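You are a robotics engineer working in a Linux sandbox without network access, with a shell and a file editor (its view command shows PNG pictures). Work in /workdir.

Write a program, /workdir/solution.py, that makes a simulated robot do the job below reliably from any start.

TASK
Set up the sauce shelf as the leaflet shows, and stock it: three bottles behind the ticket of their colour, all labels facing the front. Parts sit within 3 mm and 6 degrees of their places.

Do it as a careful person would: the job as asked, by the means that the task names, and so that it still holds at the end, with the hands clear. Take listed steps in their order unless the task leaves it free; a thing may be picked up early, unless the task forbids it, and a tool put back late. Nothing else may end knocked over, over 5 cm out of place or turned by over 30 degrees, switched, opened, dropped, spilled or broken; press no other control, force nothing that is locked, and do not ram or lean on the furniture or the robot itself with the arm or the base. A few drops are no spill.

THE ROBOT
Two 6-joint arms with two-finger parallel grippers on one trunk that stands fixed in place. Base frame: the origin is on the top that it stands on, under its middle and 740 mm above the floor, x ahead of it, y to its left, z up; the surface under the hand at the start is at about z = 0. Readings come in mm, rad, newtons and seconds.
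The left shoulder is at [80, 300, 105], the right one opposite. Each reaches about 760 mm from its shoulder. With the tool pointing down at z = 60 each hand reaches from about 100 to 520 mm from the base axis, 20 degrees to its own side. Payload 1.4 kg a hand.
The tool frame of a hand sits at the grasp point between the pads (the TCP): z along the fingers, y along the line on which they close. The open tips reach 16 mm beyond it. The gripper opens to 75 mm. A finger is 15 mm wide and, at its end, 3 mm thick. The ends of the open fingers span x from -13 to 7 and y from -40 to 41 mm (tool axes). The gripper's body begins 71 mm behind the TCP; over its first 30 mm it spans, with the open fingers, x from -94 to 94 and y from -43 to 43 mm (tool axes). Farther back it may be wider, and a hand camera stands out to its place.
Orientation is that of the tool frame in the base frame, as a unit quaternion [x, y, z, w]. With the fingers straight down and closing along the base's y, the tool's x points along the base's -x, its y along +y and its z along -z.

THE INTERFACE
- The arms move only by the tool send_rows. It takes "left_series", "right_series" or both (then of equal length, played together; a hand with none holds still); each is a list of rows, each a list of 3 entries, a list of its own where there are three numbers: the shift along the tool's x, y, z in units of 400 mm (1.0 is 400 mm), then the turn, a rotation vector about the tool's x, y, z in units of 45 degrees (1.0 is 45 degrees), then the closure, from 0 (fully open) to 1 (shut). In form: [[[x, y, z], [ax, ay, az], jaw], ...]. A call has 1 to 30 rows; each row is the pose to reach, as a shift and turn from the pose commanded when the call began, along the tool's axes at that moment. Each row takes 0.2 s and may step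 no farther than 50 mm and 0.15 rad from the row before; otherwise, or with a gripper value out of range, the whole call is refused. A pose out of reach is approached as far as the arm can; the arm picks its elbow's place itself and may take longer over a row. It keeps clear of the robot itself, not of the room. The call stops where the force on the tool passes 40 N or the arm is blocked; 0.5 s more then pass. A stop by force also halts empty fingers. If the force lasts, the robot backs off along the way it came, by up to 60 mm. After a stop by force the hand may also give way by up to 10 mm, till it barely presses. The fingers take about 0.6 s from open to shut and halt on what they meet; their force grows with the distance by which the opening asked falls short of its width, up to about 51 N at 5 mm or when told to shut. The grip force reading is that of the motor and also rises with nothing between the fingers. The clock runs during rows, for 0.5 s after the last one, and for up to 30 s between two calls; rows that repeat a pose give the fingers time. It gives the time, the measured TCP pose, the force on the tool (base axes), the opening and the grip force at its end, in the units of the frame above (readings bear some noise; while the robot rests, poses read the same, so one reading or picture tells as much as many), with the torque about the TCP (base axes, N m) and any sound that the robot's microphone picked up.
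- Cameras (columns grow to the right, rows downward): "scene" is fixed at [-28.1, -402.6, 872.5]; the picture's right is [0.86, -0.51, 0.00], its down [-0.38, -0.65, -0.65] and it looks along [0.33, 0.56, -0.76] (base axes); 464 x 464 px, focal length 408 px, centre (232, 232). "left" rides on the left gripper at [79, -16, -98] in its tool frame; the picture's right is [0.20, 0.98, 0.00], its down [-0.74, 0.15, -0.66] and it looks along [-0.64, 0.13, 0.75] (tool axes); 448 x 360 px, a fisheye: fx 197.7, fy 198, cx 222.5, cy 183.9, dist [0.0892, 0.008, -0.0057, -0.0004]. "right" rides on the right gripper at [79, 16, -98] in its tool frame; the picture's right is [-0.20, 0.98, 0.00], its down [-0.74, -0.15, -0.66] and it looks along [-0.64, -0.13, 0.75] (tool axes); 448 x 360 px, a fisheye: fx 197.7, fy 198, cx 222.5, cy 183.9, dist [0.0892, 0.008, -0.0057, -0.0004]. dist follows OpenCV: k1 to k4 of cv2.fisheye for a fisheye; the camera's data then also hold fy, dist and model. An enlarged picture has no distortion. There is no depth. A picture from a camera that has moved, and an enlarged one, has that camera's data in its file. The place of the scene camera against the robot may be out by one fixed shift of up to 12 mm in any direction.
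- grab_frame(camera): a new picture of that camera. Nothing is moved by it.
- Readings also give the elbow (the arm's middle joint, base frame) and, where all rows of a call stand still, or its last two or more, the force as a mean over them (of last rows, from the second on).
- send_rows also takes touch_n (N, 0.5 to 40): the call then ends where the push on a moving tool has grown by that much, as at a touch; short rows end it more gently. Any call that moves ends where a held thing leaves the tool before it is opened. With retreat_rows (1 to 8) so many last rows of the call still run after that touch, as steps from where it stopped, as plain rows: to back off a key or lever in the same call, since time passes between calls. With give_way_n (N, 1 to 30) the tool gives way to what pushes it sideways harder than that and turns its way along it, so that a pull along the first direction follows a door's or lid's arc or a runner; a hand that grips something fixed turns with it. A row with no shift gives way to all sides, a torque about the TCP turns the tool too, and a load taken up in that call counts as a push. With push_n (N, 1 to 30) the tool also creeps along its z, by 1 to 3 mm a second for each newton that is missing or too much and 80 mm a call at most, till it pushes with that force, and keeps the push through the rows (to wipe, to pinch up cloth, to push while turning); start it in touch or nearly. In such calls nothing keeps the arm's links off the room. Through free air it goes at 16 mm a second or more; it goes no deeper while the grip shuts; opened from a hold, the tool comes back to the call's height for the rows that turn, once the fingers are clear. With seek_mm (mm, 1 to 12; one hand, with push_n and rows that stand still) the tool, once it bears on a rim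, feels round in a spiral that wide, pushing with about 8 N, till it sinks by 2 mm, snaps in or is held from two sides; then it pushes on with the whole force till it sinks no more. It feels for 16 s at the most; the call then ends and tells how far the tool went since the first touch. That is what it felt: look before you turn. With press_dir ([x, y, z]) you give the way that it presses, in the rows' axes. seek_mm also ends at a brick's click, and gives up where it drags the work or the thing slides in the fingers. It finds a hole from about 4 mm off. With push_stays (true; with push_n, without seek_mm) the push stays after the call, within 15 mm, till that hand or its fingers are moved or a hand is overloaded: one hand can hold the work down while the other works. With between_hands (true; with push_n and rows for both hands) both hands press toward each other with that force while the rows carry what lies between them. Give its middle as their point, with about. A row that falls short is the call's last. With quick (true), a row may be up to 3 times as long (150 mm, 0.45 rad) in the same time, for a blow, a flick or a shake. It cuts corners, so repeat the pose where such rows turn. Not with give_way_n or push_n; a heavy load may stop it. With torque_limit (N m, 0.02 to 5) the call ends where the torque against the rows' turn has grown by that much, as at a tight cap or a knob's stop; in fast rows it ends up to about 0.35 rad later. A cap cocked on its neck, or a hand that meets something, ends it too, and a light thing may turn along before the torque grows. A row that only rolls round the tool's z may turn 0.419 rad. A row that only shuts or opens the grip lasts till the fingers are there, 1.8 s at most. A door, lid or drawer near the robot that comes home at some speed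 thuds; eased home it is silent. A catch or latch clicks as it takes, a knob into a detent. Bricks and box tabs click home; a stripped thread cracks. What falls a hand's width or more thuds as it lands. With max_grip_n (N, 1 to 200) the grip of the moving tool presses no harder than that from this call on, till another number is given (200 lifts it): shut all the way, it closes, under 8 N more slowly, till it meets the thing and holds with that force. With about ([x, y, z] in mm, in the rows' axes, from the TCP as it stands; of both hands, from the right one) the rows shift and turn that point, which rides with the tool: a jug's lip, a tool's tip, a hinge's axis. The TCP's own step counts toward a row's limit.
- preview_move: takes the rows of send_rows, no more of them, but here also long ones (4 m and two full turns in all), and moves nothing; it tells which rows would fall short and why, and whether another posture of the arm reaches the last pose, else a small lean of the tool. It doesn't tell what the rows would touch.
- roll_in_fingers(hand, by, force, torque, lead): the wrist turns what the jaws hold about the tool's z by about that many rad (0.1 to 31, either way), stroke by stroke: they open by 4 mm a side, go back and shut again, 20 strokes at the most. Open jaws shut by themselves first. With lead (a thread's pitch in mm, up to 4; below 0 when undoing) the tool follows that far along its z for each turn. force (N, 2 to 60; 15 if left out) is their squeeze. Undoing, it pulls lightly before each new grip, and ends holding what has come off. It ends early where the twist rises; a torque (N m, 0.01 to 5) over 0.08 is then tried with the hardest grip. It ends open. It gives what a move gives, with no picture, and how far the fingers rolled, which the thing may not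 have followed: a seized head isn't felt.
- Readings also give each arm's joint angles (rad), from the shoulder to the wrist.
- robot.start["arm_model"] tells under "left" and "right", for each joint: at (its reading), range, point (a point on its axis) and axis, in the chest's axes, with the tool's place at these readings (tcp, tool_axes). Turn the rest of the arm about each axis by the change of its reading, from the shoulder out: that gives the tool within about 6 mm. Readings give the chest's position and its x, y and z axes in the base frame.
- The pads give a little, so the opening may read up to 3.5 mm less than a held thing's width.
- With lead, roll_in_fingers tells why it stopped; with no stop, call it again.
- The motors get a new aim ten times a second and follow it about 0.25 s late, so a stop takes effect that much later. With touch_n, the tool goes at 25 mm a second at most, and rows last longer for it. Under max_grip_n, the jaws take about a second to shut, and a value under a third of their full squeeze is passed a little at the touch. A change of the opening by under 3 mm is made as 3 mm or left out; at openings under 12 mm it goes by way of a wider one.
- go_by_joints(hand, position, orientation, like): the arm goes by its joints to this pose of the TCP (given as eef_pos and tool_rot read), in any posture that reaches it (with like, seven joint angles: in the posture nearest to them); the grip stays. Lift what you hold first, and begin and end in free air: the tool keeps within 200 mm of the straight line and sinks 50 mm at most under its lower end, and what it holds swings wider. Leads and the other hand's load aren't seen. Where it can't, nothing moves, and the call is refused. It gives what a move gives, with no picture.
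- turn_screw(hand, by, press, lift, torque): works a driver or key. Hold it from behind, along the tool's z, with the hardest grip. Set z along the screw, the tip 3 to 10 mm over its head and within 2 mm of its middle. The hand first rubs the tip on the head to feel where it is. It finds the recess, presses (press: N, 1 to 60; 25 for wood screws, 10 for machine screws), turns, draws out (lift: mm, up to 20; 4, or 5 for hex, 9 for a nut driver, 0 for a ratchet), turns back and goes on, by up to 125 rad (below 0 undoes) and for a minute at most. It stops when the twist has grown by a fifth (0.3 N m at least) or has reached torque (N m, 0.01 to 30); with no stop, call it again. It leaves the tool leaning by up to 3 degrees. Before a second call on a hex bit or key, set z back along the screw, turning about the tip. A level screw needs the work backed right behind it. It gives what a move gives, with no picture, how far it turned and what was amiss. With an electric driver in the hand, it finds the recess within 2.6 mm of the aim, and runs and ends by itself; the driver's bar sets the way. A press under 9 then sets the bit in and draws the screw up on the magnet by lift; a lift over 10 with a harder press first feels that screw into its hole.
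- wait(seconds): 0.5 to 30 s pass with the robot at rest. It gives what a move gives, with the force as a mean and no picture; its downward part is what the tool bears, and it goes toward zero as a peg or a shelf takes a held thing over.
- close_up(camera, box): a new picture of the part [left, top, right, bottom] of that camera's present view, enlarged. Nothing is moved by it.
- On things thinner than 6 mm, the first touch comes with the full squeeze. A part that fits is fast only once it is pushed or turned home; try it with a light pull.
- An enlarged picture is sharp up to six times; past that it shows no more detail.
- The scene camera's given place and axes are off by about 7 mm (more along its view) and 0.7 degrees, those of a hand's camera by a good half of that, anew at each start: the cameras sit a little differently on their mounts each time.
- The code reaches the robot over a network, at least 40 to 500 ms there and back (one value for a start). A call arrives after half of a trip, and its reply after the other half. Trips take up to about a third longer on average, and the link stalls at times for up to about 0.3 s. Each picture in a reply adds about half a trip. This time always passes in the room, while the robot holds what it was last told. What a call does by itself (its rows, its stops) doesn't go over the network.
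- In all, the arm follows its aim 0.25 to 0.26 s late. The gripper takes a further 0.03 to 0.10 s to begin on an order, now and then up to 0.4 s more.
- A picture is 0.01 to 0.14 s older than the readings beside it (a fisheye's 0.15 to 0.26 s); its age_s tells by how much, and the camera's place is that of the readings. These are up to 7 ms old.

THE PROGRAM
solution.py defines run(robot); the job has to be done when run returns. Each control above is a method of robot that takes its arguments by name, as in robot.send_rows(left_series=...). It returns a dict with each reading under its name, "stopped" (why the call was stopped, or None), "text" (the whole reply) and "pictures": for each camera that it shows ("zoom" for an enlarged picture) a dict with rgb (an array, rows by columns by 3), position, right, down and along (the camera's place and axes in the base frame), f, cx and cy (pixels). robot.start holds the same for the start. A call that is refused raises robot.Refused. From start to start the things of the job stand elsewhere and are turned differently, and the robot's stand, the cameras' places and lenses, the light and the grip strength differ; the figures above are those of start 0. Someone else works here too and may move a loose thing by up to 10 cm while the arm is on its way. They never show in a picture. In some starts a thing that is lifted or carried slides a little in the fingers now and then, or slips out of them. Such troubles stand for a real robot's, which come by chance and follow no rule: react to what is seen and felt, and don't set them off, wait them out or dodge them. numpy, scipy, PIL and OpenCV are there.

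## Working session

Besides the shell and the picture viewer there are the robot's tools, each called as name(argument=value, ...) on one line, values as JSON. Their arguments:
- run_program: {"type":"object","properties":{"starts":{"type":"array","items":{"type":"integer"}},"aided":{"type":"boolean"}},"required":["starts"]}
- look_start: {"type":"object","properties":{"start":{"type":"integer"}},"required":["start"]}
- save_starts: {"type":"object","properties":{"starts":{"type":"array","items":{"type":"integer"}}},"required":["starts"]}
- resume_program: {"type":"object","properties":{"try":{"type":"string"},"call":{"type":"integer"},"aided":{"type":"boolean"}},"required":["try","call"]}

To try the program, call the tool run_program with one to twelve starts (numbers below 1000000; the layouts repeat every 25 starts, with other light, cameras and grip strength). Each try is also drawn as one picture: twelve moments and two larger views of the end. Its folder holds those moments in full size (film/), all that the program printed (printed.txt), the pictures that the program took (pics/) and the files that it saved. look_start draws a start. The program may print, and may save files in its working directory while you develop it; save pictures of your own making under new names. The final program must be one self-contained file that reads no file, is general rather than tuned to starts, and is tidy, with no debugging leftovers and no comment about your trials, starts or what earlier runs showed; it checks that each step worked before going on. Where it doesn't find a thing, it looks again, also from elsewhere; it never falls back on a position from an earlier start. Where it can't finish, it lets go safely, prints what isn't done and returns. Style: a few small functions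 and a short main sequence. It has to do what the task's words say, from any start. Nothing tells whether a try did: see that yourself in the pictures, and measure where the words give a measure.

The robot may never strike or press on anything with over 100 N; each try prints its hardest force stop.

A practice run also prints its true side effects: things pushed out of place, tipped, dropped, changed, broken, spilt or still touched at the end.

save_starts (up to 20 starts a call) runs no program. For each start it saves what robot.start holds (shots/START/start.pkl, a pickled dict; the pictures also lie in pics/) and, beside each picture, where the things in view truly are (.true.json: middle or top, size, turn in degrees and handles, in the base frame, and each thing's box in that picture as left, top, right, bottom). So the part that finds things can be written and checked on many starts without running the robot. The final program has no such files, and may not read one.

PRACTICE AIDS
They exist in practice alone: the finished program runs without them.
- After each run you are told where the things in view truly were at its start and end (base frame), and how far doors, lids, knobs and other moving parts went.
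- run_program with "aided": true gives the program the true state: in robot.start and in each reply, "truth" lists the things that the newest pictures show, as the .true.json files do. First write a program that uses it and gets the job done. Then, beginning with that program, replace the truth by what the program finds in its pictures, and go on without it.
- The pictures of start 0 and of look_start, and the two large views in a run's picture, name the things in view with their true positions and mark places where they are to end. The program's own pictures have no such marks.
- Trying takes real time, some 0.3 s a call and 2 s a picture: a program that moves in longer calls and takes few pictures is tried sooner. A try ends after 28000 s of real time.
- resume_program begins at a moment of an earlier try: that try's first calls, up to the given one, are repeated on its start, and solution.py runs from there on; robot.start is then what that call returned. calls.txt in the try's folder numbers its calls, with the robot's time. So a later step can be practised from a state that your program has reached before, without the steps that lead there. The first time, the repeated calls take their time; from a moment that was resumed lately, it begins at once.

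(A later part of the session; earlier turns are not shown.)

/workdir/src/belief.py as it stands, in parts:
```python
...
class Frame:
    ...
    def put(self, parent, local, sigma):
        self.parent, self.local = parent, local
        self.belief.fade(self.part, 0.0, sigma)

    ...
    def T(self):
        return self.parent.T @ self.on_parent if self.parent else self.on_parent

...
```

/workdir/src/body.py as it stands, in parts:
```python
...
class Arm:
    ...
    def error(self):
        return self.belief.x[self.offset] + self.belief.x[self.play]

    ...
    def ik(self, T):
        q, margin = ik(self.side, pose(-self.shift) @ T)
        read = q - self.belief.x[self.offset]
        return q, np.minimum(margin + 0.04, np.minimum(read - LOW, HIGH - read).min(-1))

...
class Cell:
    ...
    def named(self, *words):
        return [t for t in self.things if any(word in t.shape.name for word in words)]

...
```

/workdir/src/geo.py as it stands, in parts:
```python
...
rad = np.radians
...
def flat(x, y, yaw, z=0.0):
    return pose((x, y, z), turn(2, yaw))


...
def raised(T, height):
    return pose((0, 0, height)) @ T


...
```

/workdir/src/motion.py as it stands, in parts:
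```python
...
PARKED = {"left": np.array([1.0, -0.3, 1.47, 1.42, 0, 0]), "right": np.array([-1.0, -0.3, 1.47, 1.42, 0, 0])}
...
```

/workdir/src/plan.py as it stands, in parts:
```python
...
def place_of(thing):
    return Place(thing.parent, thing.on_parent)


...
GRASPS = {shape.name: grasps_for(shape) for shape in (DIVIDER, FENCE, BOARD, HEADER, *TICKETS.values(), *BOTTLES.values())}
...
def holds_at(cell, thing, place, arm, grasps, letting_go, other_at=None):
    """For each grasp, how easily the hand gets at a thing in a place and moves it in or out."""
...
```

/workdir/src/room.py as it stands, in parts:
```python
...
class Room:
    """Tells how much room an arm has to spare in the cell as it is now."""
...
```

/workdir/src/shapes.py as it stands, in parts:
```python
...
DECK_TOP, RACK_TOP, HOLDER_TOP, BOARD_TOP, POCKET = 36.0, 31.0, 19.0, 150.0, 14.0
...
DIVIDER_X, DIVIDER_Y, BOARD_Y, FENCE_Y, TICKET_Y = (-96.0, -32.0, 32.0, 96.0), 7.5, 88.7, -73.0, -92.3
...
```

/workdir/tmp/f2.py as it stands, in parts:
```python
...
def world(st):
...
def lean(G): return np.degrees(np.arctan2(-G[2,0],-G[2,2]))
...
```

```bash
cd /workdir && cat src/motion.py; cat tmp/z2.py; cat tmp/f2.py | head -60; cat tmp/mock.py
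```

```text
from room import *

STIFFNESS = np.array([80.0, 80.0, 80.0, 10.0, 10.0, 10.0]) * 1000
DRAG = np.array([4.0, 10.0, 10.0, 10.0, 9.0, 7.0]) / 1000
PARKED = {"left": np.array([1.0, -0.3, 1.47, 1.42, 0, 0]), "right": np.array([-1.0, -0.3, 1.47, 1.42, 0, 0])}


class Setback(Exception):
    """A step did not work out."""


def load_of(arm):
    return Load(arm.held.shape, arm.held.on_parent) if arm.held else None


def room_of(cell, arm, skip=()):
    return Room(cell, arm, max(arm.gap, arm.opening), load_of(arm), skip)


def commands_for(arm, Q):
    """The commands that bring the soft joints to Q, with what the hand carries."""
    commands = Q - arm.error
    if arm.held:
        middle = arm.held.on_parent @ [*arm.held.shape.boxes[0, :3], 1]
        heights = (fk(arm.side, Q[..., None, :] + 1e-4 * np.eye(7, 6, -1)) @ middle)[..., 2]
        commands = commands + WEIGHTS.get(arm.held.shape.name, 0.0) * (heights[..., 1:] - heights[..., :1]) * 1e4 / STIFFNESS
    return commands


def strain(arm):
    """How far each joint trails its command."""
    return arm.command - commands_for(arm, arm.q)


def order(cell, control, **arguments):
    try:
        return cell.take(control(**arguments))
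    except cell.robot.Refused as why:
        raise Setback(f"a move was refused ({why})") from why


def jump(cell, arm, command):
    T = fk(arm.side, command)
    order(cell, cell.robot.go_by_joints, hand=arm.side, position=T[:3, 3].tolist(), like=joints_to(arm.side, command.tolist()),
          orientation=Rotation.from_matrix(T[:3, :3]).as_quat().tolist())
    arm.command = command


def play(cell, arm, commands):
    """Sends commanded joint angles as rows."""
    commands = np.clip(commands, LOW + 0.002, HIGH - 0.002)
    for chunk in np.split(commands, range(22, len(commands), 22)):
        steps = [untwist(T) for T in inv(fk(arm.side, arm.command)) @ fk(arm.side, chunk)]
        rows = [[(x[:3] / 400).tolist(), (x[3:] / rad(45)).tolist(), 1 - arm.opening / 75] for x in steps]
        reply = order(cell, cell.robot.send_rows, **{arm.side + "_series": rows})
        arm.command = chunk[-1]
        lag = norm(jacobian(arm.side, arm.q)[:3] @ strain(arm))
        trouble = reply["stopped"] or "out of reach" * ("out of reach" in reply["text"]) or "held back" * int(lag > 36)
        if trouble:
            arm.command = np.clip(arm.read, LOW + 0.002, HIGH - 0.002)
            with contextlib.suppress(Setback):
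                jump(cell, arm, arm.command)
            raise Setback(f"the {arm.side} arm stopped short ({trouble})")


def grip(cell, arm, opening, rows=1):
    arm.opening = float(opening)
    play(cell, arm, [arm.command] * rows)


def follow(cell, arm, path, mm=36.0):
    """Moves through joint positions, so many mm a row, with a soft start and end and a lead for friction."""
    path = [arm.q, *path]
    dense = np.vstack([np.linspace(a, b, 2 + int(way_length(a, b) / 5)) for a, b in zip(path, path[1:])])
    T = fk(arm.side, dense)
    turned = Rotation.from_matrix((inv(T[:-1]) @ T[1:])[:, :3, :3]).magnitude()
    done = np.r_[0, np.cumsum(np.maximum(norm(np.diff(T[:, :3, 3], axis=0)) / mm, turned / 0.115))]
    count = int(done[-1] + 3)
    pace = np.cumsum(np.minimum(np.minimum(np.arange(count), np.arange(count)[::-1]) * 0.35 + 0.3, 1))
    share = np.r_[pace / pace[-1], 1]
    Q = np.array([np.interp(share * done[-1], done, column) for column in dense.T]).T
    turns = np.clip(4 * np.diff(Q, axis=0, prepend=[arm.q]), -0.008, 0.008)
    leads = itertools.accumulate(turns, lambda lead, more: np.clip(lead + more, -DRAG, DRAG), initial=strain(arm))
    play(cell, arm, commands_for(arm, Q) + list(leads)[1:])


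def straight(start, end):
    x = untwist(inv(start) @ end)
    return [start @ twist(x * share) for share in np.linspace(0, 1, 2 + int(norm(x[:3]) / 10))[1:]]


def glide(cell, arm, *poses, mm=14.0):
    """Moves the tool along straight lines."""
    poses = [arm.T, *poses]
    Q, margin = arm.ik(np.array([T for a, b in zip(poses, poses[1:]) for T in straight(a, b)]))
    if margin.min() < -0.03:
        raise Setback(f"a pose is out of the {arm.side} arm's reach")
    follow(cell, arm, Q, mm)


def nudge(cell, arm, T, mm=6.0):
    """Moves a short way to T, leaning on the joints' friction as hard as it has taken so far."""
    goal = arm.ik(T)[0]
    free = commands_for(arm, goal)
    command = free + np.clip(arm.command + goal - arm.q - free, -0.035, 0.035)
    play(cell, arm, np.linspace(arm.command, command, 2 + int(way_length(arm.command, command) / mm))[1:])


def settle(cell, arm, T, points=((0, 0, 0), (50, 0, 0)), within=1.0, tries=3):
    """Nudges until these points of the tool are where they are at pose T."""
    for _ in range(tries):
        if (norm(carry(T, points) - carry(arm.T, points)) > within).any():
            nudge(cell, arm, T)


def swoop(cell, arm, start, goal, trim):
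    """Backs off to start and goes on to goal. Every joint takes a run-up, so that it drags alike each time.

    The trim is added to the commands; the one that would have been right is returned."""
    a, b = arm.ik(np.array([start, goal]))[0]
    side = np.where(a - b > -0.004, 1, -1)
    a, top, b = commands_for(arm, np.array([a, b + side * np.maximum(abs(a - b), 2 * DRAG + 0.004), b]))
    end = b - side * DRAG + trim
    play(cell, arm, [(arm.command + a) / 2, a, top, *np.linspace(top, end, 6), end])
    return np.clip(strain(arm) + side * DRAG, -0.02, 0.02)


def travel(cell, arm, q, skip=()):
    path = route(room_of(cell, arm, skip), arm.q, q, cell.rng)
    if path is None:
        raise Setback(f"no free way for the {arm.side} arm")
    follow(cell, arm, path)


def park(cell, arm):
    if abs(arm.read - PARKED[arm.side]).max() > 0.06:
        travel(cell, arm, PARKED[arm.side] + arm.error)


def rise(cell, arm):
    """Takes the arm from where it starts up and back, before anything is known of the bench."""
    pan, start = arm.read[0], fk(arm.side, arm.read)[:3, 3]
    jump(cell, arm, ik(arm.side, pose(start + [0, 0, 45], tool_axes(pan, 0.15)))[0])
    glide(cell, arm, pose(start + [0, 0, 145], tool_axes(pan, 0.65)), mm=30)
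    follow(cell, arm, [np.r_[pan, PARKED[arm.side][1:]]])


def viewpoints(cell, arm, point, distance, liking):
    """Free joint positions from which the hand's camera sees a point, the best first."""
    pan = np.arctan2(*(point - BASE[arm.side])[1::-1])
    Q = cell.rng.uniform([pan - 0.9, -1.0, 0.6, 0.2, -0.9, -1.9], [pan + 0.9, 1.2, 2.7, 1.45, 0.9, 1.9], (30000, 6))
    Q = Q[((Q - arm.error > LOW + 0.06) & (Q - arm.error < HIGH - 0.06)).all(1)]
    T = arm.fk(Q)
    eyes = (T @ arm.camera.on_parent)[:, :3, 3]
    rays, far = point - eyes, norm(point - eyes)
    facing = (T[:, :3, :3] @ [-0.35, 0, 0.937] * rays).sum(1) / far
    score = 10 * facing - abs(far - distance) / 120 + liking(Q, rays / far[:, None])
    Q = Q[np.argsort(-score + 9 * (facing < 0.9))[:400]]
    return Q[room_of(cell, arm)(Q) > 12]


def look_from(cell, arm, point, distance=260, liking=lambda Q, rays: -rays[:, 2]):
    """Takes the hand to where its camera sees the point well."""
    if not cell.other(arm).held:
        park(cell, cell.other(arm))
    for q in viewpoints(cell, arm, np.asarray(point, float), distance, liking)[:4]:
        path = route(room_of(cell, arm), arm.q, q, cell.rng, (250,))
        if path is not None:
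            follow(cell, arm, path)
            return True
    return False
from f2 import *
st=int(sys.argv[1]); c=world(st); d=c.deck; Z=np.zeros(6)
print('deck',xyy(d.T).round(),'rack',xyy(c.rack.T).round(),'holder',xyy(c.holder.T).round())
for t,x in zip(c.named('divider'),DIVIDER_X): t.put(d,flat(x,DIVIDER_Y,np.pi/2,DECK_TOP),Z)
b,=c.named('board'); b.put(d,flat(0,BOARD_Y,0,DECK_TOP),Z); c.named('header')[0].put(b,flat(0,0,0,150-POCKET),Z); c.named('fence')[0].put(d,flat(0,FENCE_Y,0,DECK_TOP),Z)
for n,x in LANES.items(): c.named(n+' ticket')[0].put(d,flat(x,TICKET_Y,0,DECK_TOP),Z)
for t in c.named('bottle'):
    print(t.shape.name,xyy(t.T).round(),[ (a.side[0],round(max(h.ease for h in holds_at(c,t,place_of(t),a,GRASPS[t.shape.name],False)),2)) for a in c.arms.values()])
B={n:c.named(n+' bottle') for n in LANES}
for y in ROWS_Y:
    for n,x in LANES.items():
        t=B[n].pop(); P=Place(d,flat(x,y,0,DECK_TOP))
        print(n,y,[ (a.side[0],round(max(h.ease for h in holds_at(c,t,P,a,GRASPS[t.shape.name],True)),2)) for a in c.arms.values()]); t.put(*P,Z)
from log import *
def world(st):
    R=[r for r in glob.glob(f'/workdir/runs/01[67]_start{st}') if st not in (0,1) and not('016' in r and st in(7,14,22))]
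    G=Log(sorted(R)[-1] if R else '017_start5'); c=G.end(); T=truth(st)
    black=[b.T for b in c.named('black bottle')] if R else []
    for b in c.named('bottle'): c.remove(b)
    c.belief.x[:]=0 if not R else c.belief.x
    if not R:
        d,r=true_frames(st); c.deck.put(None,d,np.zeros(6)); c.rack.put(None,r,np.zeros(6))
        tk=[t for t in T if 'ticket' in t['name']]; c.holder.put(None,flat(*np.mean([t['centre'][:2] for t in tk],0),rad(tk[0]['yaw'])+np.pi),np.zeros(6))
        c.bounds['leaflet']=flat(max(530,d[0,3]+165),d[1,3]+40,-np.pi/2),c.bounds['leaflet'][1]; c.bounds['side wall']=fixed(box((-600,at(r,(0,110,0))[1]+165,0),(1400,1400,900)))
    for t in T:
        if 'bottle' in t['name']: c.add(BOTTLES['green' if 'mild' in t['name'] else 'yellow'],None,flat(*t['centre'][:2],rad(t['yaw'])),np.zeros(6))
    oy=np.median([b.T[1,3] for b in c.named('bottle')])+75
    for p in ([(b[0,3],b[1,3]) for b in black] if R else [(305,oy+7),(470,oy-80),(400,oy-165),(200,oy+120),(470,oy-170)]):
        if len(c.named('black bottle'))<3 and (R or not taken_by(c,35)(np.array([[*p,0.]]))[0]): c.add(BOTTLES['black'],None,flat(*p,rad(c.rng.uniform(-170,-10))),np.zeros(6))
    for t,n in zip(c.named('ticket'),('yellow','black','green')):
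        if t.shape is ANY_TICKET: t.shape=TICKETS[n]; t.put(c.holder,t.local@flat(0,0,np.pi*(c.holder.T[0,1]<0)),SEATED)
        t.local[2,3]=HOLDER_TOP
    for t in c.named('divider','fence','board'): t.local[2,3]=RACK_TOP
    wy=at(c.rack.T,(0,110,0))[1]+175; c.bounds['side wall']=fixed(box((-600,max(800,np.ceil(wy/100-0.1)*100)-10,0),(1400,1400,900)))
    c.bounds.pop('kit',None); c.bounds['unseen']=fixed(box((220,-900,0),(520,min(b.T[1,3] for b in c.named('bottle'))-60,110)))
    for a in c.arms.values(): a.read=PARKED[a.side]
    return c
def lean(G): return np.degrees(np.arctan2(-G[2,0],-G[2,2]))
def desc(legs,t):
    if not legs: return 'NONE'
    f=lambda m:f"{m.pick.arm.side[0].upper()}l{lean(m.pick.grasp.tool):.0f}"+('' if kind(t)=='bottle' else 'E' if m.pick.grasp.width>40 else f"x{m.pick.grasp.tool[0,3]:.0f}")+(f"z{m.pick.grasp.tool[2,3]:.0f}" if kind(t)=='board' else '')
    return f"{legs[0].pick.ease:.2f}"[1:]+'>'.join(map(f,legs))+f"{legs[-1].put.ease:.2f}"[1:]
def do(c,t,places,o):
    legs=plan(c,t,places); o.append(desc(legs,t))
    t.put(*(legs[-1].put.place if legs else places[0]),np.zeros(6)); return legs
def both(p,*xyz): return [Place(p,flat(xyz[0],xyz[1],xyz[2]+a,xyz[3])) for a in(0,np.pi)]
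if __name__=='__main__':
  for st in map(int,sys.argv[2:]):
    c=world(st); t0=time.time(); o=[]; d=c.deck
    for t,x in zip(c.named('divider'),sorted(DIVIDER_X,key=lambda x:at(d.T,(x,0,0))[1])): do(c,t,both(d,x,DIVIDER_Y,np.pi/2,DECK_TOP),o)
    o=[] if 'NONE' not in o else o
    b,=c.named('board'); o.append('B'); do(c,b,both(d,0,BOARD_Y,0,DECK_TOP),o); b.put(d,flat(0,BOARD_Y,0,DECK_TOP),np.zeros(6))
    o.append('H'); do(c,c.named('header')[0],[Place(b,flat(0,0,0,150-POCKET))],o)
    o.append('F'); do(c,c.named('fence')[0],both(d,0,FENCE_Y,0,DECK_TOP),o); o.append('T')
    todo=dict(LANES)
    while todo:
        P={n:plan(c,c.named(n+' ticket')[0],[Place(d,flat(x,TICKET_Y,0,DECK_TOP))]) for n,x in todo.items()}
        n=max(P,key=lambda n:worth(P[n]) if P[n] else 0); t=c.named(n+' ticket')[0]; o.append(n[0]+desc(P[n],t)); t.put(d,flat(todo.pop(n),TICKET_Y,0,DECK_TOP),np.zeros(6))
    if 'b' in sys.argv[1]:
      o.append('\n    ')
      for y in ROWS_Y:
        for n,x in LANES.items():
            B=[b for b in c.named(n+' bottle') if b.parent is None]
            if B: do(c,min(B,key=lambda b:norm(b.T[:2,3]-(250,50))),[Place(d,flat(x,y,0,DECK_TOP))],o)
        o.append('|')
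    print(st,xyy(d.T).round(),' '.join(o),f'{time.time()-t0:.0f}s',flush=True)
"""dry run of set_up with a kinematic robot and no vision: python tmp/mock.py layouts"""
import sys; sys.path.insert(0,'/workdir/tmp')
from f2 import *
import job,handle,body,motion
class Mock:
    class Refused(Exception): pass
    def __init__(s,c): s.c=c; s.cmd={k:a.read.copy() for k,a in c.arms.items()}; s.q=dict(s.cmd); s.gap={k:75. for k in BASE}; s.n=0; s.rows=0; s.pics=0; s.worst=[0,0]
    def reply(s):
        s.n+=1; r={'stopped':None,'text':''}
        for k in BASE: r[k+'_joint angles']=joints_to(k,s.q[k]); r[k+'_finger_gap']=s.gap[k]
        return r
    def go_by_joints(s,hand,like,**k): s.q[hand]=s.cmd[hand]=joints_of(hand,like); return s.reply()
    def send_rows(s,**k):
        (n,rows),=k.items(); h=n[:-7]; T0=last=fk(h,s.cmd[h]); assert 1<=len(rows)<=30; s.rows+=len(rows); json.dumps(rows)
        for a,b,j in rows:
            T=T0@twist(np.r_[np.array(a)*400,np.array(b)*rad(45)]); x=untwist(inv(last)@T); last=T; assert 0<=j<=1
            a=s.c.arms[h]; q=ik(h,T)[0]; q=q-(commands_for(a,q+a.error)-q); f=DRAG*s.c.rng.uniform(.8,1.2,6); s.q[h]=np.clip(s.q[h],q-f,q+f)
            s.worst=np.maximum(s.worst,[norm(x[:3]),norm(x[3:])])
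        s.cmd[h]=ik(h,T)[0]; s.gap[h]=75*(1-j) if j<1 else s.c.arms[h].grasp.width-.5
        return s.reply()
    def grab_frame(s,camera,box=None):
        s.pics+=1; p=s.start['pictures'][camera]; return {'pictures':{camera:p,'zoom':p}}
    close_up=grab_frame
body.Cell.locate=lambda *a,**k:True
handle.read_label=lambda *a:True
_c=job.choose
def choose(c,*a):
    t,legs=_c(c,*a); OUT.append(kind(t)[0].upper()+desc(legs,t)); return t,legs
job.choose=choose
if os.environ.get('V'):
    _l=handle.lower
    def lower(c,a,h,x,y):
        print('before',feet_off(a.held,h.place)[[0,-1]].round(1).tolist(),a.q.round(2)); _l(c,a,h,x,y); print(y,feet_off(a.held,h.place)[[0,-1]].round(1).tolist(),a.q.round(2))
    handle.lower=lower
for st in map(int,sys.argv[1:]):
    c=world(st); m=Mock(c); m.start=c.robot.start; c.robot=m; OUT=[]; t0=time.time(); c.belief.P*=0.01
    for a in c.arms.values(): a.command=a.read
    for b in c.named('bottle'): b.labelled=True
    if os.environ.get('N'):
        import itertools; _s=getattr(job,'_s',job.steps_of); job._s=_s; job.steps_of=lambda c:itertools.islice(_s(c),int(os.environ['N']))
    try:
        job.set_up(c)
        if not os.environ.get('N'): job.straighten(c,0); job.review(c); job.set_up(c); job.stand_down(c)
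    except Setback as e: OUT.append('FAILED '+str(e))
    print(st,' '.join(OUT),'calls',m.n,'rows',m.rows,'pics',m.pics,m.worst.round(3),f'{time.time()-t0:.0f}s',flush=True)
```

```bash
cd /workdir/tmp && cat > z3.py <<'EOF'
from f2 import *
for st in map(int,sys.argv[1:]):
    c=world(st); d=c.deck; Z=np.zeros(6)
    for t,x in zip(c.named('divider'),DIVIDER_X): t.put(d,flat(x,DIVIDER_Y,np.pi/2,DECK_TOP),Z)
    b,=c.named('board')
    a=c.arms['left']
    H=holds_at(c,b,place_of(b),a,GRASPS['board'],False)
    best=sorted(H,key=lambda h:-h.ease)[:3]
    print(st,'deck',xyy(d.T).round(),'rack',xyy(c.rack.T).round(),'board',xyy(b.T).round(),'wall',c.bounds['side wall'][1][0,1]-c.bounds['side wall'][1][0,4],[(round(h.ease,2),h.grasp.tool[[0,2],3].round().tolist(),round(lean(h.grasp.tool))) for h in best])
EOF
python z3.py 22 4 7 18 5 15 0 1 2 3; ls /workdir/shots/22/pics
```

```text
22 deck [272. 295.  97.] rack [231. 595. -25.] board [276. 694. -25.] wall 890.0 [(0.0, [-85.0, 140.0], -20), (0.0, [-85.0, 140.0], -10), (0.0, [-85.0, 140.0], 0)]
4 deck [356. 200. -80.] rack [337. 484.   6.] board [325. 593.   6.] wall 790.0 [(np.float64(0.99), [0.0, 95.0], 20), (np.float64(0.96), [0.0, 140.0], 30), (np.float64(0.96), [0.0, 120.0], 30)]
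7 deck [354. 380. -90.] rack [218. 643.   4.] board [210. 752.   4.] wall 990.0 [(np.float64(0.71), [0.0, 140.0], 60), (np.float64(0.68), [0.0, 140.0], 50), (np.float64(0.68), [0.0, 120.0], 50)]
18 deck [378. 196. -85.] rack [311. 516. -25.] board [357. 616. -25.] wall 790.0 [(np.float64(0.66), [0.0, 140.0], 60), (np.float64(0.57), [0.0, 120.0], 40), (np.float64(0.55), [0.0, 120.0], 50)]
5 deck [382. 191.  75.] rack [217. 484.   5.] board [207. 593.   5.] wall 790.0 [(np.float64(0.92), [0.0, 120.0], 40), (np.float64(0.91), [0.0, 140.0], 50), (np.float64(0.91), [0.0, 140.0], 30)]
15 deck [346. 179.  93.] rack [281. 483. -16.] board [311. 588. -16.] wall 790.0 [(np.float64(0.89), [0.0, 120.0], 50), (np.float64(0.88), [0.0, 120.0], 40), (np.float64(0.87), [0.0, 140.0], 60)]
0 deck [288. 204. -94.] rack [372. 492.   7.] board [358. 600.   7.] wall 790.0 [(np.float64(0.96), [0.0, 120.0], 30), (np.float64(0.94), [0.0, 140.0], 40), (np.float64(0.94), [0.0, 120.0], 40)]
1 deck [286. 188. -80.] rack [328. 502.  -7.] board [342. 611.  -7.] wall 790.0 [(np.float64(0.94), [0.0, 120.0], 40), (np.float64(0.91), [0.0, 140.0], 50), (np.float64(0.91), [0.0, 120.0], 50)]
2 deck [375. 187. -88.] rack [266. 490.  21.] board [226. 592.  21.] wall 790.0 [(np.float64(0.99), [0.0, 95.0], 20), (np.float64(0.96), [0.0, 140.0], 30), (np.float64(0.96), [0.0, 120.0], 30)]
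3 deck [ 376.  270. -175.] rack [227. 574.  29.] board [174. 670.  29.] wall 890.0 [(np.float64(0.96), [0.0, 120.0], 30), (np.float64(0.94), [0.0, 140.0], 40), (np.float64(0.94), [0.0, 120.0], 40)]
000_left.json
000_left.png
000_left.true.json
000_right.json
000_right.png
000_right.true.json
000_scene.json
000_scene.png
000_scene.true.json
```

```bash
cd /workdir && cat src/geo.py | sed -n 1,158p
```

```text
import contextlib
import copy
import itertools
from collections import namedtuple

import cv2
import numpy as np
from scipy.sparse import csr_matrix
from scipy.sparse.csgraph import dijkstra
from scipy.spatial.transform import Rotation

rad = np.radians


def turn(axis, angle):
    """Rotation matrices about base axis 0, 1 or 2; the angle may be an array."""
    angle = np.asarray(angle, float)
    out = np.zeros(angle.shape + (3, 3))
    i, j = (axis + 1) % 3, (axis + 2) % 3
    out[..., axis, axis] = 1
    out[..., i, i] = out[..., j, j] = np.cos(angle)
    out[..., j, i] = np.sin(angle)
    out[..., i, j] = -np.sin(angle)
    return out


def pose(p=(0, 0, 0), R=np.eye(3)):
    p, R = np.asarray(p, float), np.asarray(R, float)
    T = np.zeros(np.broadcast_shapes(p.shape[:-1], R.shape[:-2]) + (4, 4))
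    T[..., :3, :3], T[..., :3, 3], T[..., 3, 3] = R, p, 1
    return T


def flat(x, y, yaw, z=0.0):
    return pose((x, y, z), turn(2, yaw))


def inv(T):
    Rt = np.swapaxes(T[..., :3, :3], -1, -2)
    return pose(-(Rt @ T[..., :3, 3:])[..., 0], Rt)


def carry(T, points):
    return np.asarray(points, float) @ np.swapaxes(T[..., :3, :3], -1, -2) + T[..., None, :3, 3]


def at(T, point):
    return T[..., :3, :3] @ np.asarray(point, float) + T[..., :3, 3]


def twist(x):
    return pose(x[:3], Rotation.from_rotvec(x[3:6]).as_matrix())


def untwist(T):
    return np.r_[T[:3, 3], Rotation.from_matrix(T[:3, :3]).as_rotvec()]


def yaw_of(T):
    return np.arctan2(T[..., 1, 0], T[..., 0, 0])


def wrap(angle):
    return (angle + np.pi) % (2 * np.pi) - np.pi


def norm(v):
    return np.sqrt(np.einsum("...i,...i", v, v))


def ramp(value, zero, one):
    return np.clip((value - zero) / (one - zero), 0, 1)


def raised(T, height):
    return pose((0, 0, height)) @ T


def small_steps(T, others, size):
    """Twists, in the axes of T and per unit of size, to poses that are very near T."""
    D = inv(T) @ others
    return np.vstack([D[:, :3, 3].T, D[:, 2, 1], D[:, 0, 2], D[:, 1, 0]]) / size


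def adjoint(T):
    """Turns a twist in the axes of T into one in the axes that T is given in."""
    out = np.zeros((6, 6))
    out[:3, :3] = out[3:, 3:] = T[:3, :3]
    out[:3, 3:] = np.cross(T[:3, 3], T[:3, :3].T).T
    return out


DOWN = np.diag([-1.0, 1.0, -1.0])
BASE = {"left": np.array([60.0, 300.0, 0.0]), "right": np.array([60.0, -300.0, 0.0])}
SHOULDER = np.array([20.0, 0.0, 105.0])
UPPER, FORE, WRIST = 264.0, np.array([245.0, 0.0, 60.0]), 74.0
TCP_FROM_WRIST = np.array([44.0, 0.0, 166.3])
LOW = np.array([-2.58, -1.535, 0.035, -1.535, -1.535, -2.059])
HIGH = np.array([2.58, 2.059, 3.054, 1.535, 1.535, 2.059])


def joints_of(side, read):
    s = -1 if side == "left" else 1
    return np.array([s * read[0], read[1], read[3], read[4], s * (np.pi / 2 - read[5]), -s * read[6]])


def joints_to(side, q):
    s = -1 if side == "left" else 1
    return [s * q[0], q[1], 0.0, q[2], q[3], np.pi / 2 - s * q[4], -s * q[5]]


def chain(side, q):
    """Tool pose and the points of shoulder, elbow, wrist pitch, wrist centre and wrist motor."""
    q = np.asarray(q, float)
    pan = turn(2, q[..., 0])
    pitch = pan @ turn(1, q[..., 1] + q[..., 2] + q[..., 3] - np.pi)
    shoulder = BASE[side] + pan @ SHOULDER
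    elbow = shoulder + (pan @ turn(1, q[..., 1]))[..., 2] * UPPER
    fore = elbow + pan @ turn(1, q[..., 1] + q[..., 2] - np.pi / 2) @ FORE
    wrist = fore - pitch[..., 2] * WRIST
    R = pitch @ turn(0, q[..., 4]) @ turn(2, q[..., 5]) @ DOWN
    points = np.stack([shoulder, elbow, fore, wrist, wrist + 68 * pitch[..., 0]], -2)
    return pose(wrist + R @ TCP_FROM_WRIST, R), points


def fk(side, q):
    return chain(side, q)[0]


def jacobian(side, q):
    """Twist of the tool, in its own axes, per radian of each joint."""
    return small_steps(fk(side, q), fk(side, q + 1e-5 * np.eye(6)), 1e-5)


def ik(side, T):
    """Joint angles for tool poses, and how far (rad) they stay from the arm's limits."""
    R = T[..., :3, :3]
    w = T[..., :3, 3] - R @ TCP_FROM_WRIST - BASE[side]
    pan = np.arctan2(w[..., 1], w[..., 0])
    M = turn(2, -pan) @ R @ DOWN
    pitch = np.arctan2(M[..., 0, 2], M[..., 2, 2])
    yaw = -np.arcsin(np.clip(M[..., 1, 2], -1, 1))
    roll = np.arctan2(M[..., 1, 0], M[..., 1, 1])
    r = np.hypot(w[..., 0], w[..., 1]) - SHOULDER[0] + WRIST * np.sin(pitch)
    z = w[..., 2] - SHOULDER[2] + WRIST * np.cos(pitch)
    fore = np.linalg.norm(FORE)
    c = (r * r + z * z - UPPER ** 2 - fore ** 2) / (2 * UPPER * fore)
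    bend = np.arccos(np.clip(c, -1, 1))
    lift = np.arctan2(r, z) - np.arctan2(fore * np.sin(bend), UPPER + fore * np.cos(bend))
    elbow = bend + np.arctan2(FORE[2], FORE[0])
    q = np.stack([pan, lift, elbow, pitch + np.pi - lift - elbow, yaw, roll], -1)
    margin = np.minimum(q - LOW, HIGH - q).min(-1)
    return q, np.minimum(margin, np.where(c < 1, 0.5 * (bend - 0.3), 0.85 - c))


def tool_axes(heading, lean):
    """Fingers down, leaning ahead along the heading; the camera is behind them."""
    return turn(2, heading) @ turn(1, -np.asarray(lean, float)) @ DOWN
```

View /workdir/shots/22/pics/000_scene.png

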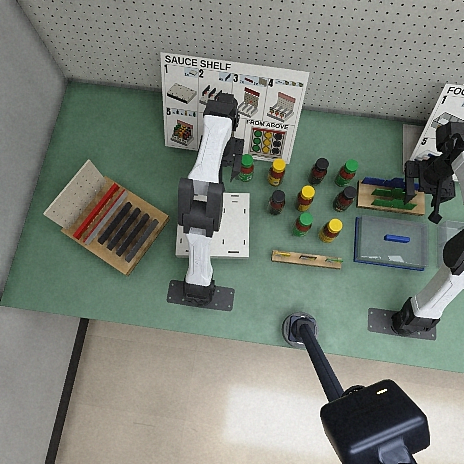

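```bash
cd /workdir/tmp && cat > z4.py <<'EOF'
from f2 import *
st=22
c=world(st); d=c.deck; Z=np.zeros(6)
for t,x in zip(c.named('divider'),DIVIDER_X): t.put(d,flat(x,DIVIDER_Y,np.pi/2,DECK_TOP),Z)
b,=c.named('board'); a=c.arms['left']
print('offset',a.error.round(3),a.shift)
G=GRASPS['board']; tools=np.array([g.tool for g in G])
rows=[]
for h in (0,10,20,28,35):
    Q,m=a.ik(raised(b.T@tools,h))
    r=Room(c,a,25,skip=[b],other_at=PARKED['right'])(Q)
    rows.append((m,r))
M=np.array([r[0] for r in rows]); R=np.array([r[1] for r in rows])
for i in np.argsort(-M.min(0))[:25]:
    g=G[i]; print(g.tool[[0,2],3].round(),round(lean(g.tool)),g.tool[1,1].round(),M[:,i].round(2),R[:,i].round(0),a.ik(raised(b.T@g.tool,28))[0].round(2))
EOF
python z4.py
```

```text
offset [-0.01 -0.01  0.02  0.04  0.05  0.03] [ 5.84 -2.92 -1.87]
[85. 95.] 10 1.0 [-0.25 -0.27 -0.29 -0.3  -0.31] [25. 25. 25. 25. 25.] [ 0.87  0.98  0.24  1.87 -0.17 -1.29]
[58. 95.] 10 1.0 [-0.15 -0.29 -0.3  -0.32 -0.33] [25. 25. 25. 25. 25.] [ 0.93  0.97  0.24  1.89 -0.17 -1.35]
[ 85. 120.] 20 1.0 [-0.28 -0.29 -0.31 -0.32 -0.33] [25. 25. 25. 25. 25.] [ 0.93  0.93  0.24  1.89 -0.34 -1.35]
[85. 95.] 0 1.0 [-0.28 -0.3  -0.31 -0.33 -0.34] [25. 25. 25. 25. 25.] [ 0.81  1.    0.24  1.9  -0.   -1.24]
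[-85.  95.] 10 -1.0 [-0.11 -0.21 -0.32 -0.33 -0.34] [25. 25. 25. 25. 25.] [1.3  0.97 0.24 1.9  0.17 1.41]
[29. 95.] 10 1.0 [-0.11 -0.21 -0.32 -0.33 -0.34] [25. 25. 25. 25. 25.] [ 0.99  0.97  0.24  1.9  -0.17 -1.41]
[58. 95.] 0 1.0 [-0.29 -0.31 -0.32 -0.34 -0.35] [25. 25. 25. 25. 25.] [ 0.86  0.99  0.24  1.91 -0.   -1.29]
[-85.  95.] 0 -1.0 [-0.18 -0.31 -0.33 -0.34 -0.35] [25. 25. 25. 25. 25.] [ 1.37  0.99  0.24  1.91 -0.    1.34]
[29. 95.] 0 1.0 [-0.17 -0.31 -0.33 -0.34 -0.35] [25. 25. 25. 25. 25.] [ 0.92  0.99  0.24  1.92 -0.   -1.35]
[-58.  95.] 10 -1.0 [-0.1  -0.18 -0.33 -0.34 -0.35] [25. 25. 25. 25. 25.] [1.25 0.97 0.24 1.92 0.17 1.47]
[ 58. 120.] 20 1.0 [-0.3  -0.32 -0.33 -0.34 -0.35] [25. 25. 25. 25. 25.] [ 0.99  0.93  0.24  1.92 -0.34 -1.41]
[ 0. 95.] 10 1.0 [-0.1  -0.18 -0.33 -0.35 -0.36] [25. 25. 25. 25. 25.] [ 1.05  0.97  0.24  1.92 -0.17 -1.48]
[-58.  95.] 0 -1.0 [-0.12 -0.22 -0.33 -0.35 -0.36] [25. 25. 25. 25. 25.] [ 1.31  0.98  0.24  1.92 -0.    1.4 ]
[ 0. 95.] 0 1.0 [-0.12 -0.2  -0.34 -0.35 -0.36] [25. 25. 25. 25. 25.] [ 0.99  0.98  0.24  1.92 -0.   -1.42]
[85. 95.] 0 -1.0 [-0.11 -0.2  -0.34 -0.35 -0.36] [25. 25. 25. 25. 25.] [ 0.99  0.98  0.24  1.92 -0.    1.72]
[-85.  40.] -30 -1.0 [-0.09 -0.15 -0.21 -0.3  -0.36] [-6. -6. -6. -6. -4.] [ 1.52  1.15  0.33  1.87 -0.48  1.14]
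[ 85. 140.] 30 1.0 [-0.3  -0.31 -0.33 -0.34 -0.36] [25. 25. 25. 25. 25.] [ 1.    0.91  0.24  1.91 -0.52 -1.4 ]
[-29.  95.] 0 -1.0 [-0.09 -0.17 -0.3  -0.35 -0.36] [25. 25. 25. 25. 25.] [ 1.25  0.98  0.24  1.92 -0.    1.47]
[-29.  95.] 0 1.0 [-0.09 -0.16 -0.28 -0.35 -0.36] [25. 25. 25. 25. 25.] [ 1.05  0.98  0.24  1.93 -0.   -1.48]
[58. 95.] 0 -1.0 [-0.09 -0.16 -0.28 -0.35 -0.36] [25. 25. 25. 25. 25.] [ 1.05  0.98  0.24  1.93 -0.    1.66]
[ 58. 120.] 10 1.0 [-0.31 -0.33 -0.34 -0.35 -0.36] [25. 25. 25. 25. 25.] [ 0.93  0.94  0.24  1.93 -0.17 -1.35]
[ 0. 95.] 0 -1.0 [-0.08 -0.15 -0.25 -0.35 -0.37] [25. 25. 25. 25. 25.] [ 1.18  0.97  0.24  1.93 -0.    1.53]
[-85.  95.] 0 1.0 [-0.08 -0.15 -0.25 -0.35 -0.37] [25. 25. 25. 25. 25.] [ 1.18  0.97  0.24  1.93 -0.   -1.6 ]
[ 0. 95.] 20 1.0 [-0.1  -0.17 -0.33 -0.35 -0.37] [25. 25. 25. 25. 25.] [ 1.12  0.97  0.24  1.93 -0.35 -1.55]
[-58.  95.] 0 1.0 [-0.08 -0.15 -0.25 -0.35 -0.37] [25. 25. 25. 25. 25.] [ 1.12  0.97  0.24  1.93 -0.   -1.54]
```

```bash
cd /workdir/tmp && cat > z5.py <<'EOF'
from f2 import *
st=22
c=world(st); d=c.deck; Z=np.zeros(6)
for t,x in zip(c.named('divider'),DIVIDER_X): t.put(d,flat(x,DIVIDER_Y,np.pi/2,DECK_TOP),Z)
b,=c.named('board'); a=c.arms['left']; R0=c.rack.T
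for dyaw in (-20,-10,0,5,10,15,20,25):
    row=[]
    for dx,dy in ((0,0),(-30,0),(30,0),(0,-20),(0,-40),(-25,-25),(25,-25)):
        c.rack.put(None,R0@flat(dx,dy,rad(dyaw)),Z)
        H=max(holds_at(c,b,place_of(b),a,GRASPS['board'],False),key=lambda h:h.ease)
        row.append(f'{H.ease:.2f}(l{lean(H.grasp.tool):.0f},x{H.grasp.tool[0,3]:.0f},z{H.grasp.tool[2,3]:.0f})' if H.ease else '-')
    print(dyaw,' '.join(f'{r:22s}' for r in row),flush=True)
EOF
time python z5.py
```

```text
-20 0.50(l-30,x85,z40)     0.57(l-30,x85,z40)     0.28(l-30,x85,z40)     0.50(l-30,x85,z40)     0.65(l10,x-29,z95)     0.65(l20,x29,z95)      0.50(l-30,x85,z40)    
-10 -                      0.38(l-30,x85,z40)     -                      0.16(l-30,x85,z40)     0.56(l10,x-29,z95)     0.50(l-30,x85,z40)     0.14(l-0,x58,z95)     
0 -                      -                      0.14(l-30,x-85,z40)    0.12(l-0,x-58,z95)     0.56(l10,x29,z95)      0.22(l-0,x-58,z95)     0.46(l-30,x-85,z40)   
5 0.21(l-30,x-85,z40)    -                      0.50(l-30,x-85,z40)    0.46(l-30,x-85,z40)    0.64(l-0,x-29,z95)     0.25(l-30,x-85,z40)    0.50(l-30,x-85,z40)   
10 0.50(l-30,x-85,z40)    0.23(l-30,x-85,z40)    0.50(l-30,x-85,z40)    0.50(l-30,x-85,z40)    0.65(l10,x-29,z95)     0.50(l-30,x-85,z40)    0.59(l-30,x-85,z40)   
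15 0.54(l-30,x-85,z40)    0.50(l-30,x-85,z40)    0.66(l60,x0,z140)      0.60(l20,x-29,z95)     0.71(l10,x-29,z95)     0.53(l20,x-29,z95)     0.68(l50,x0,z140)     
20 0.67(l50,x0,z140)      0.54(l-30,x-85,z40)    0.77(l60,x0,z140)      0.71(l60,x0,z140)      0.73(l50,x0,z140)      0.65(l20,x-29,z95)     0.84(l50,x0,z120)     
25 0.79(l60,x0,z140)      0.68(l50,x0,z140)      0.89(l50,x0,z120)      0.86(l50,x0,z120)      0.86(l50,x0,z120)      0.71(l60,x0,z140)      0.89(l50,x0,z120)     
real	0m12.010s
user	0m12.114s
sys	0m0.088s
```

```bash
cd /workdir && cat src/survey.py
```

```text
from motion import *

ALL_YAWS = rad(np.arange(0, 360, 5))


def fixed(*boxes):
    return np.eye(4), np.array(boxes)


def corners_of(thing):
    return carry(thing.T, outline(thing.shape))


def middle_of(thing):
    return at(thing.T, thing.shape.boxes[0, :3])


def nearest_arm(cell, point):
    """The nearest arm whose hand is empty."""
    return min(cell.arms.values(), key=lambda arm: (arm.held is not None, norm(point - BASE[arm.side])))


def taken_by(cell, margin, but=None):
    """A test of which points of the bench lie near the robot, the leaflet or a known thing."""
    solids = [(t.T, t.shape.boxes) for t in cell.things if t.parent is None and t is not but] + [cell.bounds["leaflet"]]

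    def taken(points):
        near = [distances(points + [0, 0, 10], *solid) < margin for solid in solids]
        return np.any(near + [norm(points - base) < 80 for base in BASE.values()] + [points[:, 0] < 70], 0)
    return taken


def sweep(cell):
    """Pans both raised arms over the bench; returns the pictures."""
    pictures = []
    for arm in (cell.arms["right"], cell.arms["left"]):
        follow(cell, cell.other(arm), [PARKED[cell.other(arm).side]])
        for share in (-0.9, -0.2, 0.4, 1.0):
            follow(cell, arm, [PARKED[arm.side] * [share, 1, 1, 1, 1, 1]])
            pictures.append(cell.snap(arm.side))
            if arm.side == "left" and share in (-0.9, 1.0):
                pictures.append(cell.snap("scene"))
    return pictures


def redraw(cell, pictures):
    """Brings the places that pictures were taken from up to date with the belief."""
    for picture in pictures:
        arm = picture.camera.parent
        hand = arm.fk(picture.read + cell.belief.x[arm.offset]) if arm else np.eye(4)
        picture.T = hand @ picture.camera.on_parent


def best_turn(cell, picture, thing, T, turns, sigma):
    """Tries the thing at T in several turns, and takes the one whose edges fit the picture."""
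    shares = []
    for yaw in turns:
        thing.put(None, T @ flat(0, 0, yaw), sigma)
        match = cell.match(picture, thing, whole=True)
        shares.append(match.share * (match.count > 40))
    thing.put(None, T @ flat(0, 0, turns[np.argmax(shares)]), sigma)
    return cell.locate(picture, thing, whole=True)


def find_block(cell, pictures, thing, turns, sigma, middle=(300, 150), span=560, yaws=ALL_YAWS):
    """Finds the deck, the rack or the ticket holder by its colours, and makes sure by a close look."""
    for _, T in likely_places(pictures, cell.spots_of(thing), middle, span, yaws, 6, 3, 90, taken_by(cell, 12, thing)):
        thing.put(None, T, sigma)
        arm = nearest_arm(cell, T[:3, 3])
        for distance in (260, 320):
            if look_from(cell, arm, middle_of(thing), distance):
                pictures.append(cell.snap(arm.side))
                if best_turn(cell, pictures[-1], thing, T, turns, sigma):
                    return
    raise Setback(f"the {thing.shape.name} was not found")


def calibrate(cell, arm, pictures, things):
    """Learns the arm's joint errors and camera mount from views of the deck with the wrist bent each way."""
    for wrist in ((0.0, 0.0), (0.5, 1.2), (-0.5, 1.2), (-0.5, -1.2), (0.5, -1.2), (0.0, 0.0)):
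        if look_from(cell, arm, middle_of(cell.deck), 280, lambda Q, rays: -rays[:, 2] - abs(Q[:, 4:] - wrist).sum(1)):
            pictures.append(cell.snap(arm.side))
            for thing in things:
                cell.locate(pictures[-1], thing, whole=True, count=100)


def find_leaflet(cell, pictures):
    """Finds the leaflet, which tells where the room ends."""
    middle = cell.deck.T[:2, 3] + [200, 0]
    (_, T), = likely_places(pictures, LEAFLET.spots, middle, 200, rad(np.arange(-120, -59, 3)), 6)
    stand = LEAFLET.boxes + [0, -8, 0, 5, 0, 0, 0]
    beside = LEAFLET.boxes + [850, 0, 0, 280, 0, 0, 0]
    cell.bounds["leaflet"] = T, stand
    cell.bounds["next leaflet"] = flat(max(T[0, 3], 530), T[1, 3], -np.pi / 2), beside
    cell.bounds["back wall"] = fixed(box((T[0, 3] + 160, -900, 0), (1400, 1400, 900)))


def find_side_wall(cell, pictures):
    """Finds where the bench ends beyond the rack."""
    least = at(cell.rack.T, (0, IN_RACK["board"], 0))[1] + 160
    points = np.array([[(x, least + y, 0) for y in range(-40, 200, 5)] for x in range(0, 500, 20)])
    views = [sample(p.colours()[BENCH] * p.clear, p.see(points)) > 0.5 for p in pictures if p.name == "left"]
    beyond = 5 * np.percentile(np.cumprod(views, 2).sum(2).max(0), 80) - 50
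    cell.bounds["side wall"] = fixed(box((-600, least + max(beyond, 0), 0), (1400, 1400, 900)))


def away(cell, shape):
    """A thing that is yet to be found."""
    return cell.add(shape, None, flat(0, 0, 0, -900), np.zeros(6))


def find_fixtures(cell, pictures):
    cell.bounds["mast"] = fixed(box((-65, -50, 0), (50, 50, 700), 50))
    cell.bounds["unseen"] = fixed(box((170, -900, 0), (900, 900, 130)), box((60, -200, 0), (200, 220, 130)))
    cell.bounds["leaflet"] = fixed(box((500, -900, 0), (900, 900, 260)))
    cell.deck, cell.rack, cell.holder = (away(cell, shape) for shape in (DECK, RACK, HOLDER))
    for y in IN_RACK["divider"]:
        cell.add(DIVIDER, cell.rack, flat(0, y, 0, RACK_TOP), SEATED)
    for shape, z in ((FENCE, RACK_TOP), (HEADER, 5.0), (BOARD, RACK_TOP)):
        cell.add(shape, cell.rack, flat(0, IN_RACK[shape.name], 0, z), SEATED)
    for x in IN_HOLDER:
        cell.add(ANY_TICKET, cell.holder, flat(x, 0, 0, HOLDER_TOP), SEATED)
    (_, T), = likely_places(pictures, cell.spots_of(cell.rack), (300, 200), 560, ALL_YAWS, 8)
    cell.rack.put(None, T, on_bench(15, 4))
    cell.bounds["side wall"] = fixed(box((-600, at(T, (0, IN_RACK["board"], 0))[1] + 165, 0), (1400, 1400, 900)))
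    cell.bounds["rack"] = T, np.array([box((-110, 95, 0), (110, 125, 185))])
    find_block(cell, pictures, cell.deck, rad([0, 90, 180, 270]), spread((15, 15, 0), (0, 0, 4)))
    find_leaflet(cell, pictures)
    calibrate(cell, cell.arms["left"], pictures, [cell.deck])
    redraw(cell, pictures)
    find_block(cell, pictures, cell.rack, [0.0, np.pi], on_bench(10, 3))
    del cell.bounds["rack"]
    calibrate(cell, cell.arms["right"], pictures, [cell.deck, cell.rack])
    cell.locate(cell.snap("scene"), cell.deck)
    redraw(cell, pictures)
    find_leaflet(cell, pictures)
    find_side_wall(cell, pictures)
    find_block(cell, pictures, cell.holder, [0.0], on_bench(6, 3))


def inspect(cell, picture, thing, whole=False, share=0.6):
    """Locates a thing in an enlarged part of the picture, which is returned if the thing is there."""
    zoom = cell.zoom(picture.name, np.vstack([corners_of(t) for t in (cell.family(thing) if whole else [thing])]))
    if not cell.locate(zoom, thing, whole, share=share):
        return None
    if is_round(thing.shape):
        read_label(cell, zoom, thing)
    picture.T = zoom.T
    return zoom


def colour_at(picture, thing, points):
    """Whether a thing is green, yellow or black at these points."""
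    r, g, b = np.median(sample(picture.balanced(), picture.see(carry(thing.T, points))), 0) + 0.07
    return "yellow" if b < 0.67 * min(r, g) else "green" if r < 0.76 * g else "black"


def read_tickets(cell, pictures):
    """Finds out each ticket's colour, and turns its frame so that the print is on its front."""
    arm, across = nearest_arm(cell, middle_of(cell.holder)), cell.holder.T[:3, 1]
    band, face = TICKETS["green"].spots[:, :3], np.array(spots(0, 1, (-18, -10, -4, 6, 18), [0], (6, 14, 20)))[:, :3]
    for side in np.array([1, 1, -1, 1]) * np.sign(across[0]):
        if not look_from(cell, arm, middle_of(cell.holder), 240, lambda Q, rays: 2 * side * rays @ across):
            continue
        pictures.append(cell.snap(arm.side))
        zoom, tickets = inspect(cell, pictures[-1], cell.holder, whole=True), cell.named("ticket")
        names = [colour_at(zoom, ticket, band) for ticket in tickets] if zoom else []
        if set(names) == set(TICKETS):
            for ticket, name in zip(tickets, names):
                colours = sample(zoom.balanced(), zoom.see(carry(ticket.T, face)))
                printed = np.ptp(np.percentile(np.log(colours[:, 2] / colours[:, 1].clip(0.02) + 0.1), (15, 85))) > 0.5
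                turned = printed == (at(inv(ticket.T), zoom.T[:3, 3])[1] > 0)
                ticket.shape = TICKETS[name]
                ticket.put(cell.holder, ticket.local @ flat(0, 0, np.pi * turned), SEATED)
            return
    raise Setback("the tickets could not be told apart")


def in_sight(cell, point, eyes, thing):
    """From which of the eyes the other things leave a point of a thing in view."""
    others = [t for t in cell.things if t is not thing and norm(t.T[:2, 3] - point[:2]) < 260]
    return ~np.any([behind(eyes, point, t.T, t.shape.boxes, 5.0) for t in others] + [eyes[:, 2] < 0], 0)


def confirm_bottle(cell, picture, bottle):
    """Keeps a bottle that may be there if a close look shows its cap, else forgets it."""
    zoom = inspect(cell, picture, bottle, share=0.68)
    twice = any(norm(other.T[:2, 3] - bottle.T[:2, 3]) < 48 for other in cell.named("bottle") if other is not bottle)
    if zoom and not twice:
        bottle.shape = BOTTLES[colour_at(zoom, bottle, np.outer(np.arange(94, 112, 2), UP))]
    else:
        cell.remove(bottle)


def well_seen(cell, picture, bottle):
    around = {t: inv(bottle.T) @ t.T for t in cell.things}
    C = inv(picture.T) @ bottle.T
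    return norm(at(C, (0, 0, 110))) < 300 and len(edges_in_view(picture, [bottle], C, around)) > 56


def overlook(cell, pictures, aims):
    for aim in aims:
        arm = nearest_arm(cell, np.r_[aim, 0] - [0, 60, 0])
        if look_from(cell, arm, (*aim, 100), 230):
            pictures.append(cell.snap(arm.side))


def find_bottles(cell, pictures, middle, span):
    """Looks for the bottles that are missing, by their caps."""
    for attempt in range(4):
        redraw(cell, pictures)
        taken, maybe = taken_by(cell, 20), []
        for shape in BOTTLES.values():
            missing = 3 - len(cell.named(shape.name))
            if missing > 0:
                places = likely_places(pictures, shape.spots, middle, span, [0.0], 3, missing + attempt // 2, 45, taken)
                maybe += [cell.add(shape, None, T, on_bench(6, 1)) for _, T in places]
        while maybe:
            first, side = max(maybe, key=lambda b: b.T[1, 3]), turn(2, (0, 1, -1, 0.5)[attempt])[:, 0]
            point = at(first.T, (0, 0, 90))
            arm = nearest_arm(cell, point - [0, 80, 0])
            look_from(cell, arm, point, 220, lambda Q, rays: rays @ side - 3 * abs(rays[:, 2] + 0.75))
            pictures.append(cell.snap(arm.side))
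            for bottle in [b for b in maybe if b is first or well_seen(cell, pictures[-1], b)]:
                maybe.remove(bottle)
                confirm_bottle(cell, pictures[-1], bottle)


def search_bottles(cell, pictures):
    """Looks all over the bench beside the deck, if any bottles are missing."""
    if len(cell.named("bottle")) < 3 * len(BOTTLES):
        y = cell.deck.T[1, 3]
        overlook(cell, pictures, [(300, y - 180), (330, y - 330), (480, y - 280)])
        find_bottles(cell, pictures, (380, y - 150), 420)


def find_again(cell, thing):
    """Looks round where a thing stood on the bench and is no more."""
    was, pictures = thing.T, []
    overlook(cell, pictures, was[:2, 3] + [(0, 0), (40, 70), (40, -70)])
    if is_round(thing.shape):
        cell.remove(thing)
        return find_bottles(cell, pictures, was[:2, 3], 180)
    try:
        find_block(cell, pictures, thing, [0.0], on_bench(8, 3), was[:2, 3], 160, yaw_of(was) + rad(np.arange(-45, 46, 3)))
    except Setback:
        thing.put(None, was, on_bench(4, 2))
        raise


def map_clutter(cell, pictures):
    """Marks what else stands on the bench, in place of the cover over all that was unseen."""
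    xs, ys = np.arange(90, 700, 15.0), np.arange(-600, 780, 15.0)
    points, views, bare = np.array(list(itertools.product(xs, ys, [0.0]))), 0.0, 0.0
    for picture in pictures:
        eye, uv = picture.T[:3, 3], picture.see(points)
        seen = picture.shows(uv) * ramp(eye[2] / norm(eye - points), 0.35, 0.9)
        for thing in cell.things:
            seen[seen > 0] *= ~behind(points[seen > 0], eye, thing.T, thing.shape.boxes, 8.0)
        r, g, b = np.moveaxis(np.log(sample(picture.balanced(), uv) + 0.02), -1, 0)
        views, bare = views + seen, bare + seen * (abs(r - g + 0.28) < 0.2) * (abs(b - g + 0.195) < 0.155)
    clutter = np.where(views > 0.5, (bare < 0.45 * views) & ~taken_by(cell, 22)(points), ~taken_by(cell, 90)(points))
    clutter = cv2.morphologyEx(np.uint8(clutter.reshape(len(xs), -1)), cv2.MORPH_OPEN, np.ones((3, 3)))
    runs = [(x, np.flatnonzero(np.diff(np.r_[0, row, 0])).reshape(-1, 2)) for x, row in zip(xs, clutter)]
    cell.bounds["unseen"] = fixed(box((800, 0, 0), (810, 10, 10)),
                                  *(box((x - 10, ys[a] - 10, 0), (x + 10, ys[b - 1] + 10, 110)) for x, ends in runs for a, b in ends))


def survey(cell):
    """Finds all that the job needs, and learns how the arms truly stand."""
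    cell.things, pictures = [], sweep(cell)
    find_fixtures(cell, pictures)
    read_tickets(cell, pictures)
    for _ in range(3):
        search_bottles(cell, pictures)
    redraw(cell, pictures)
    map_clutter(cell, pictures)
```

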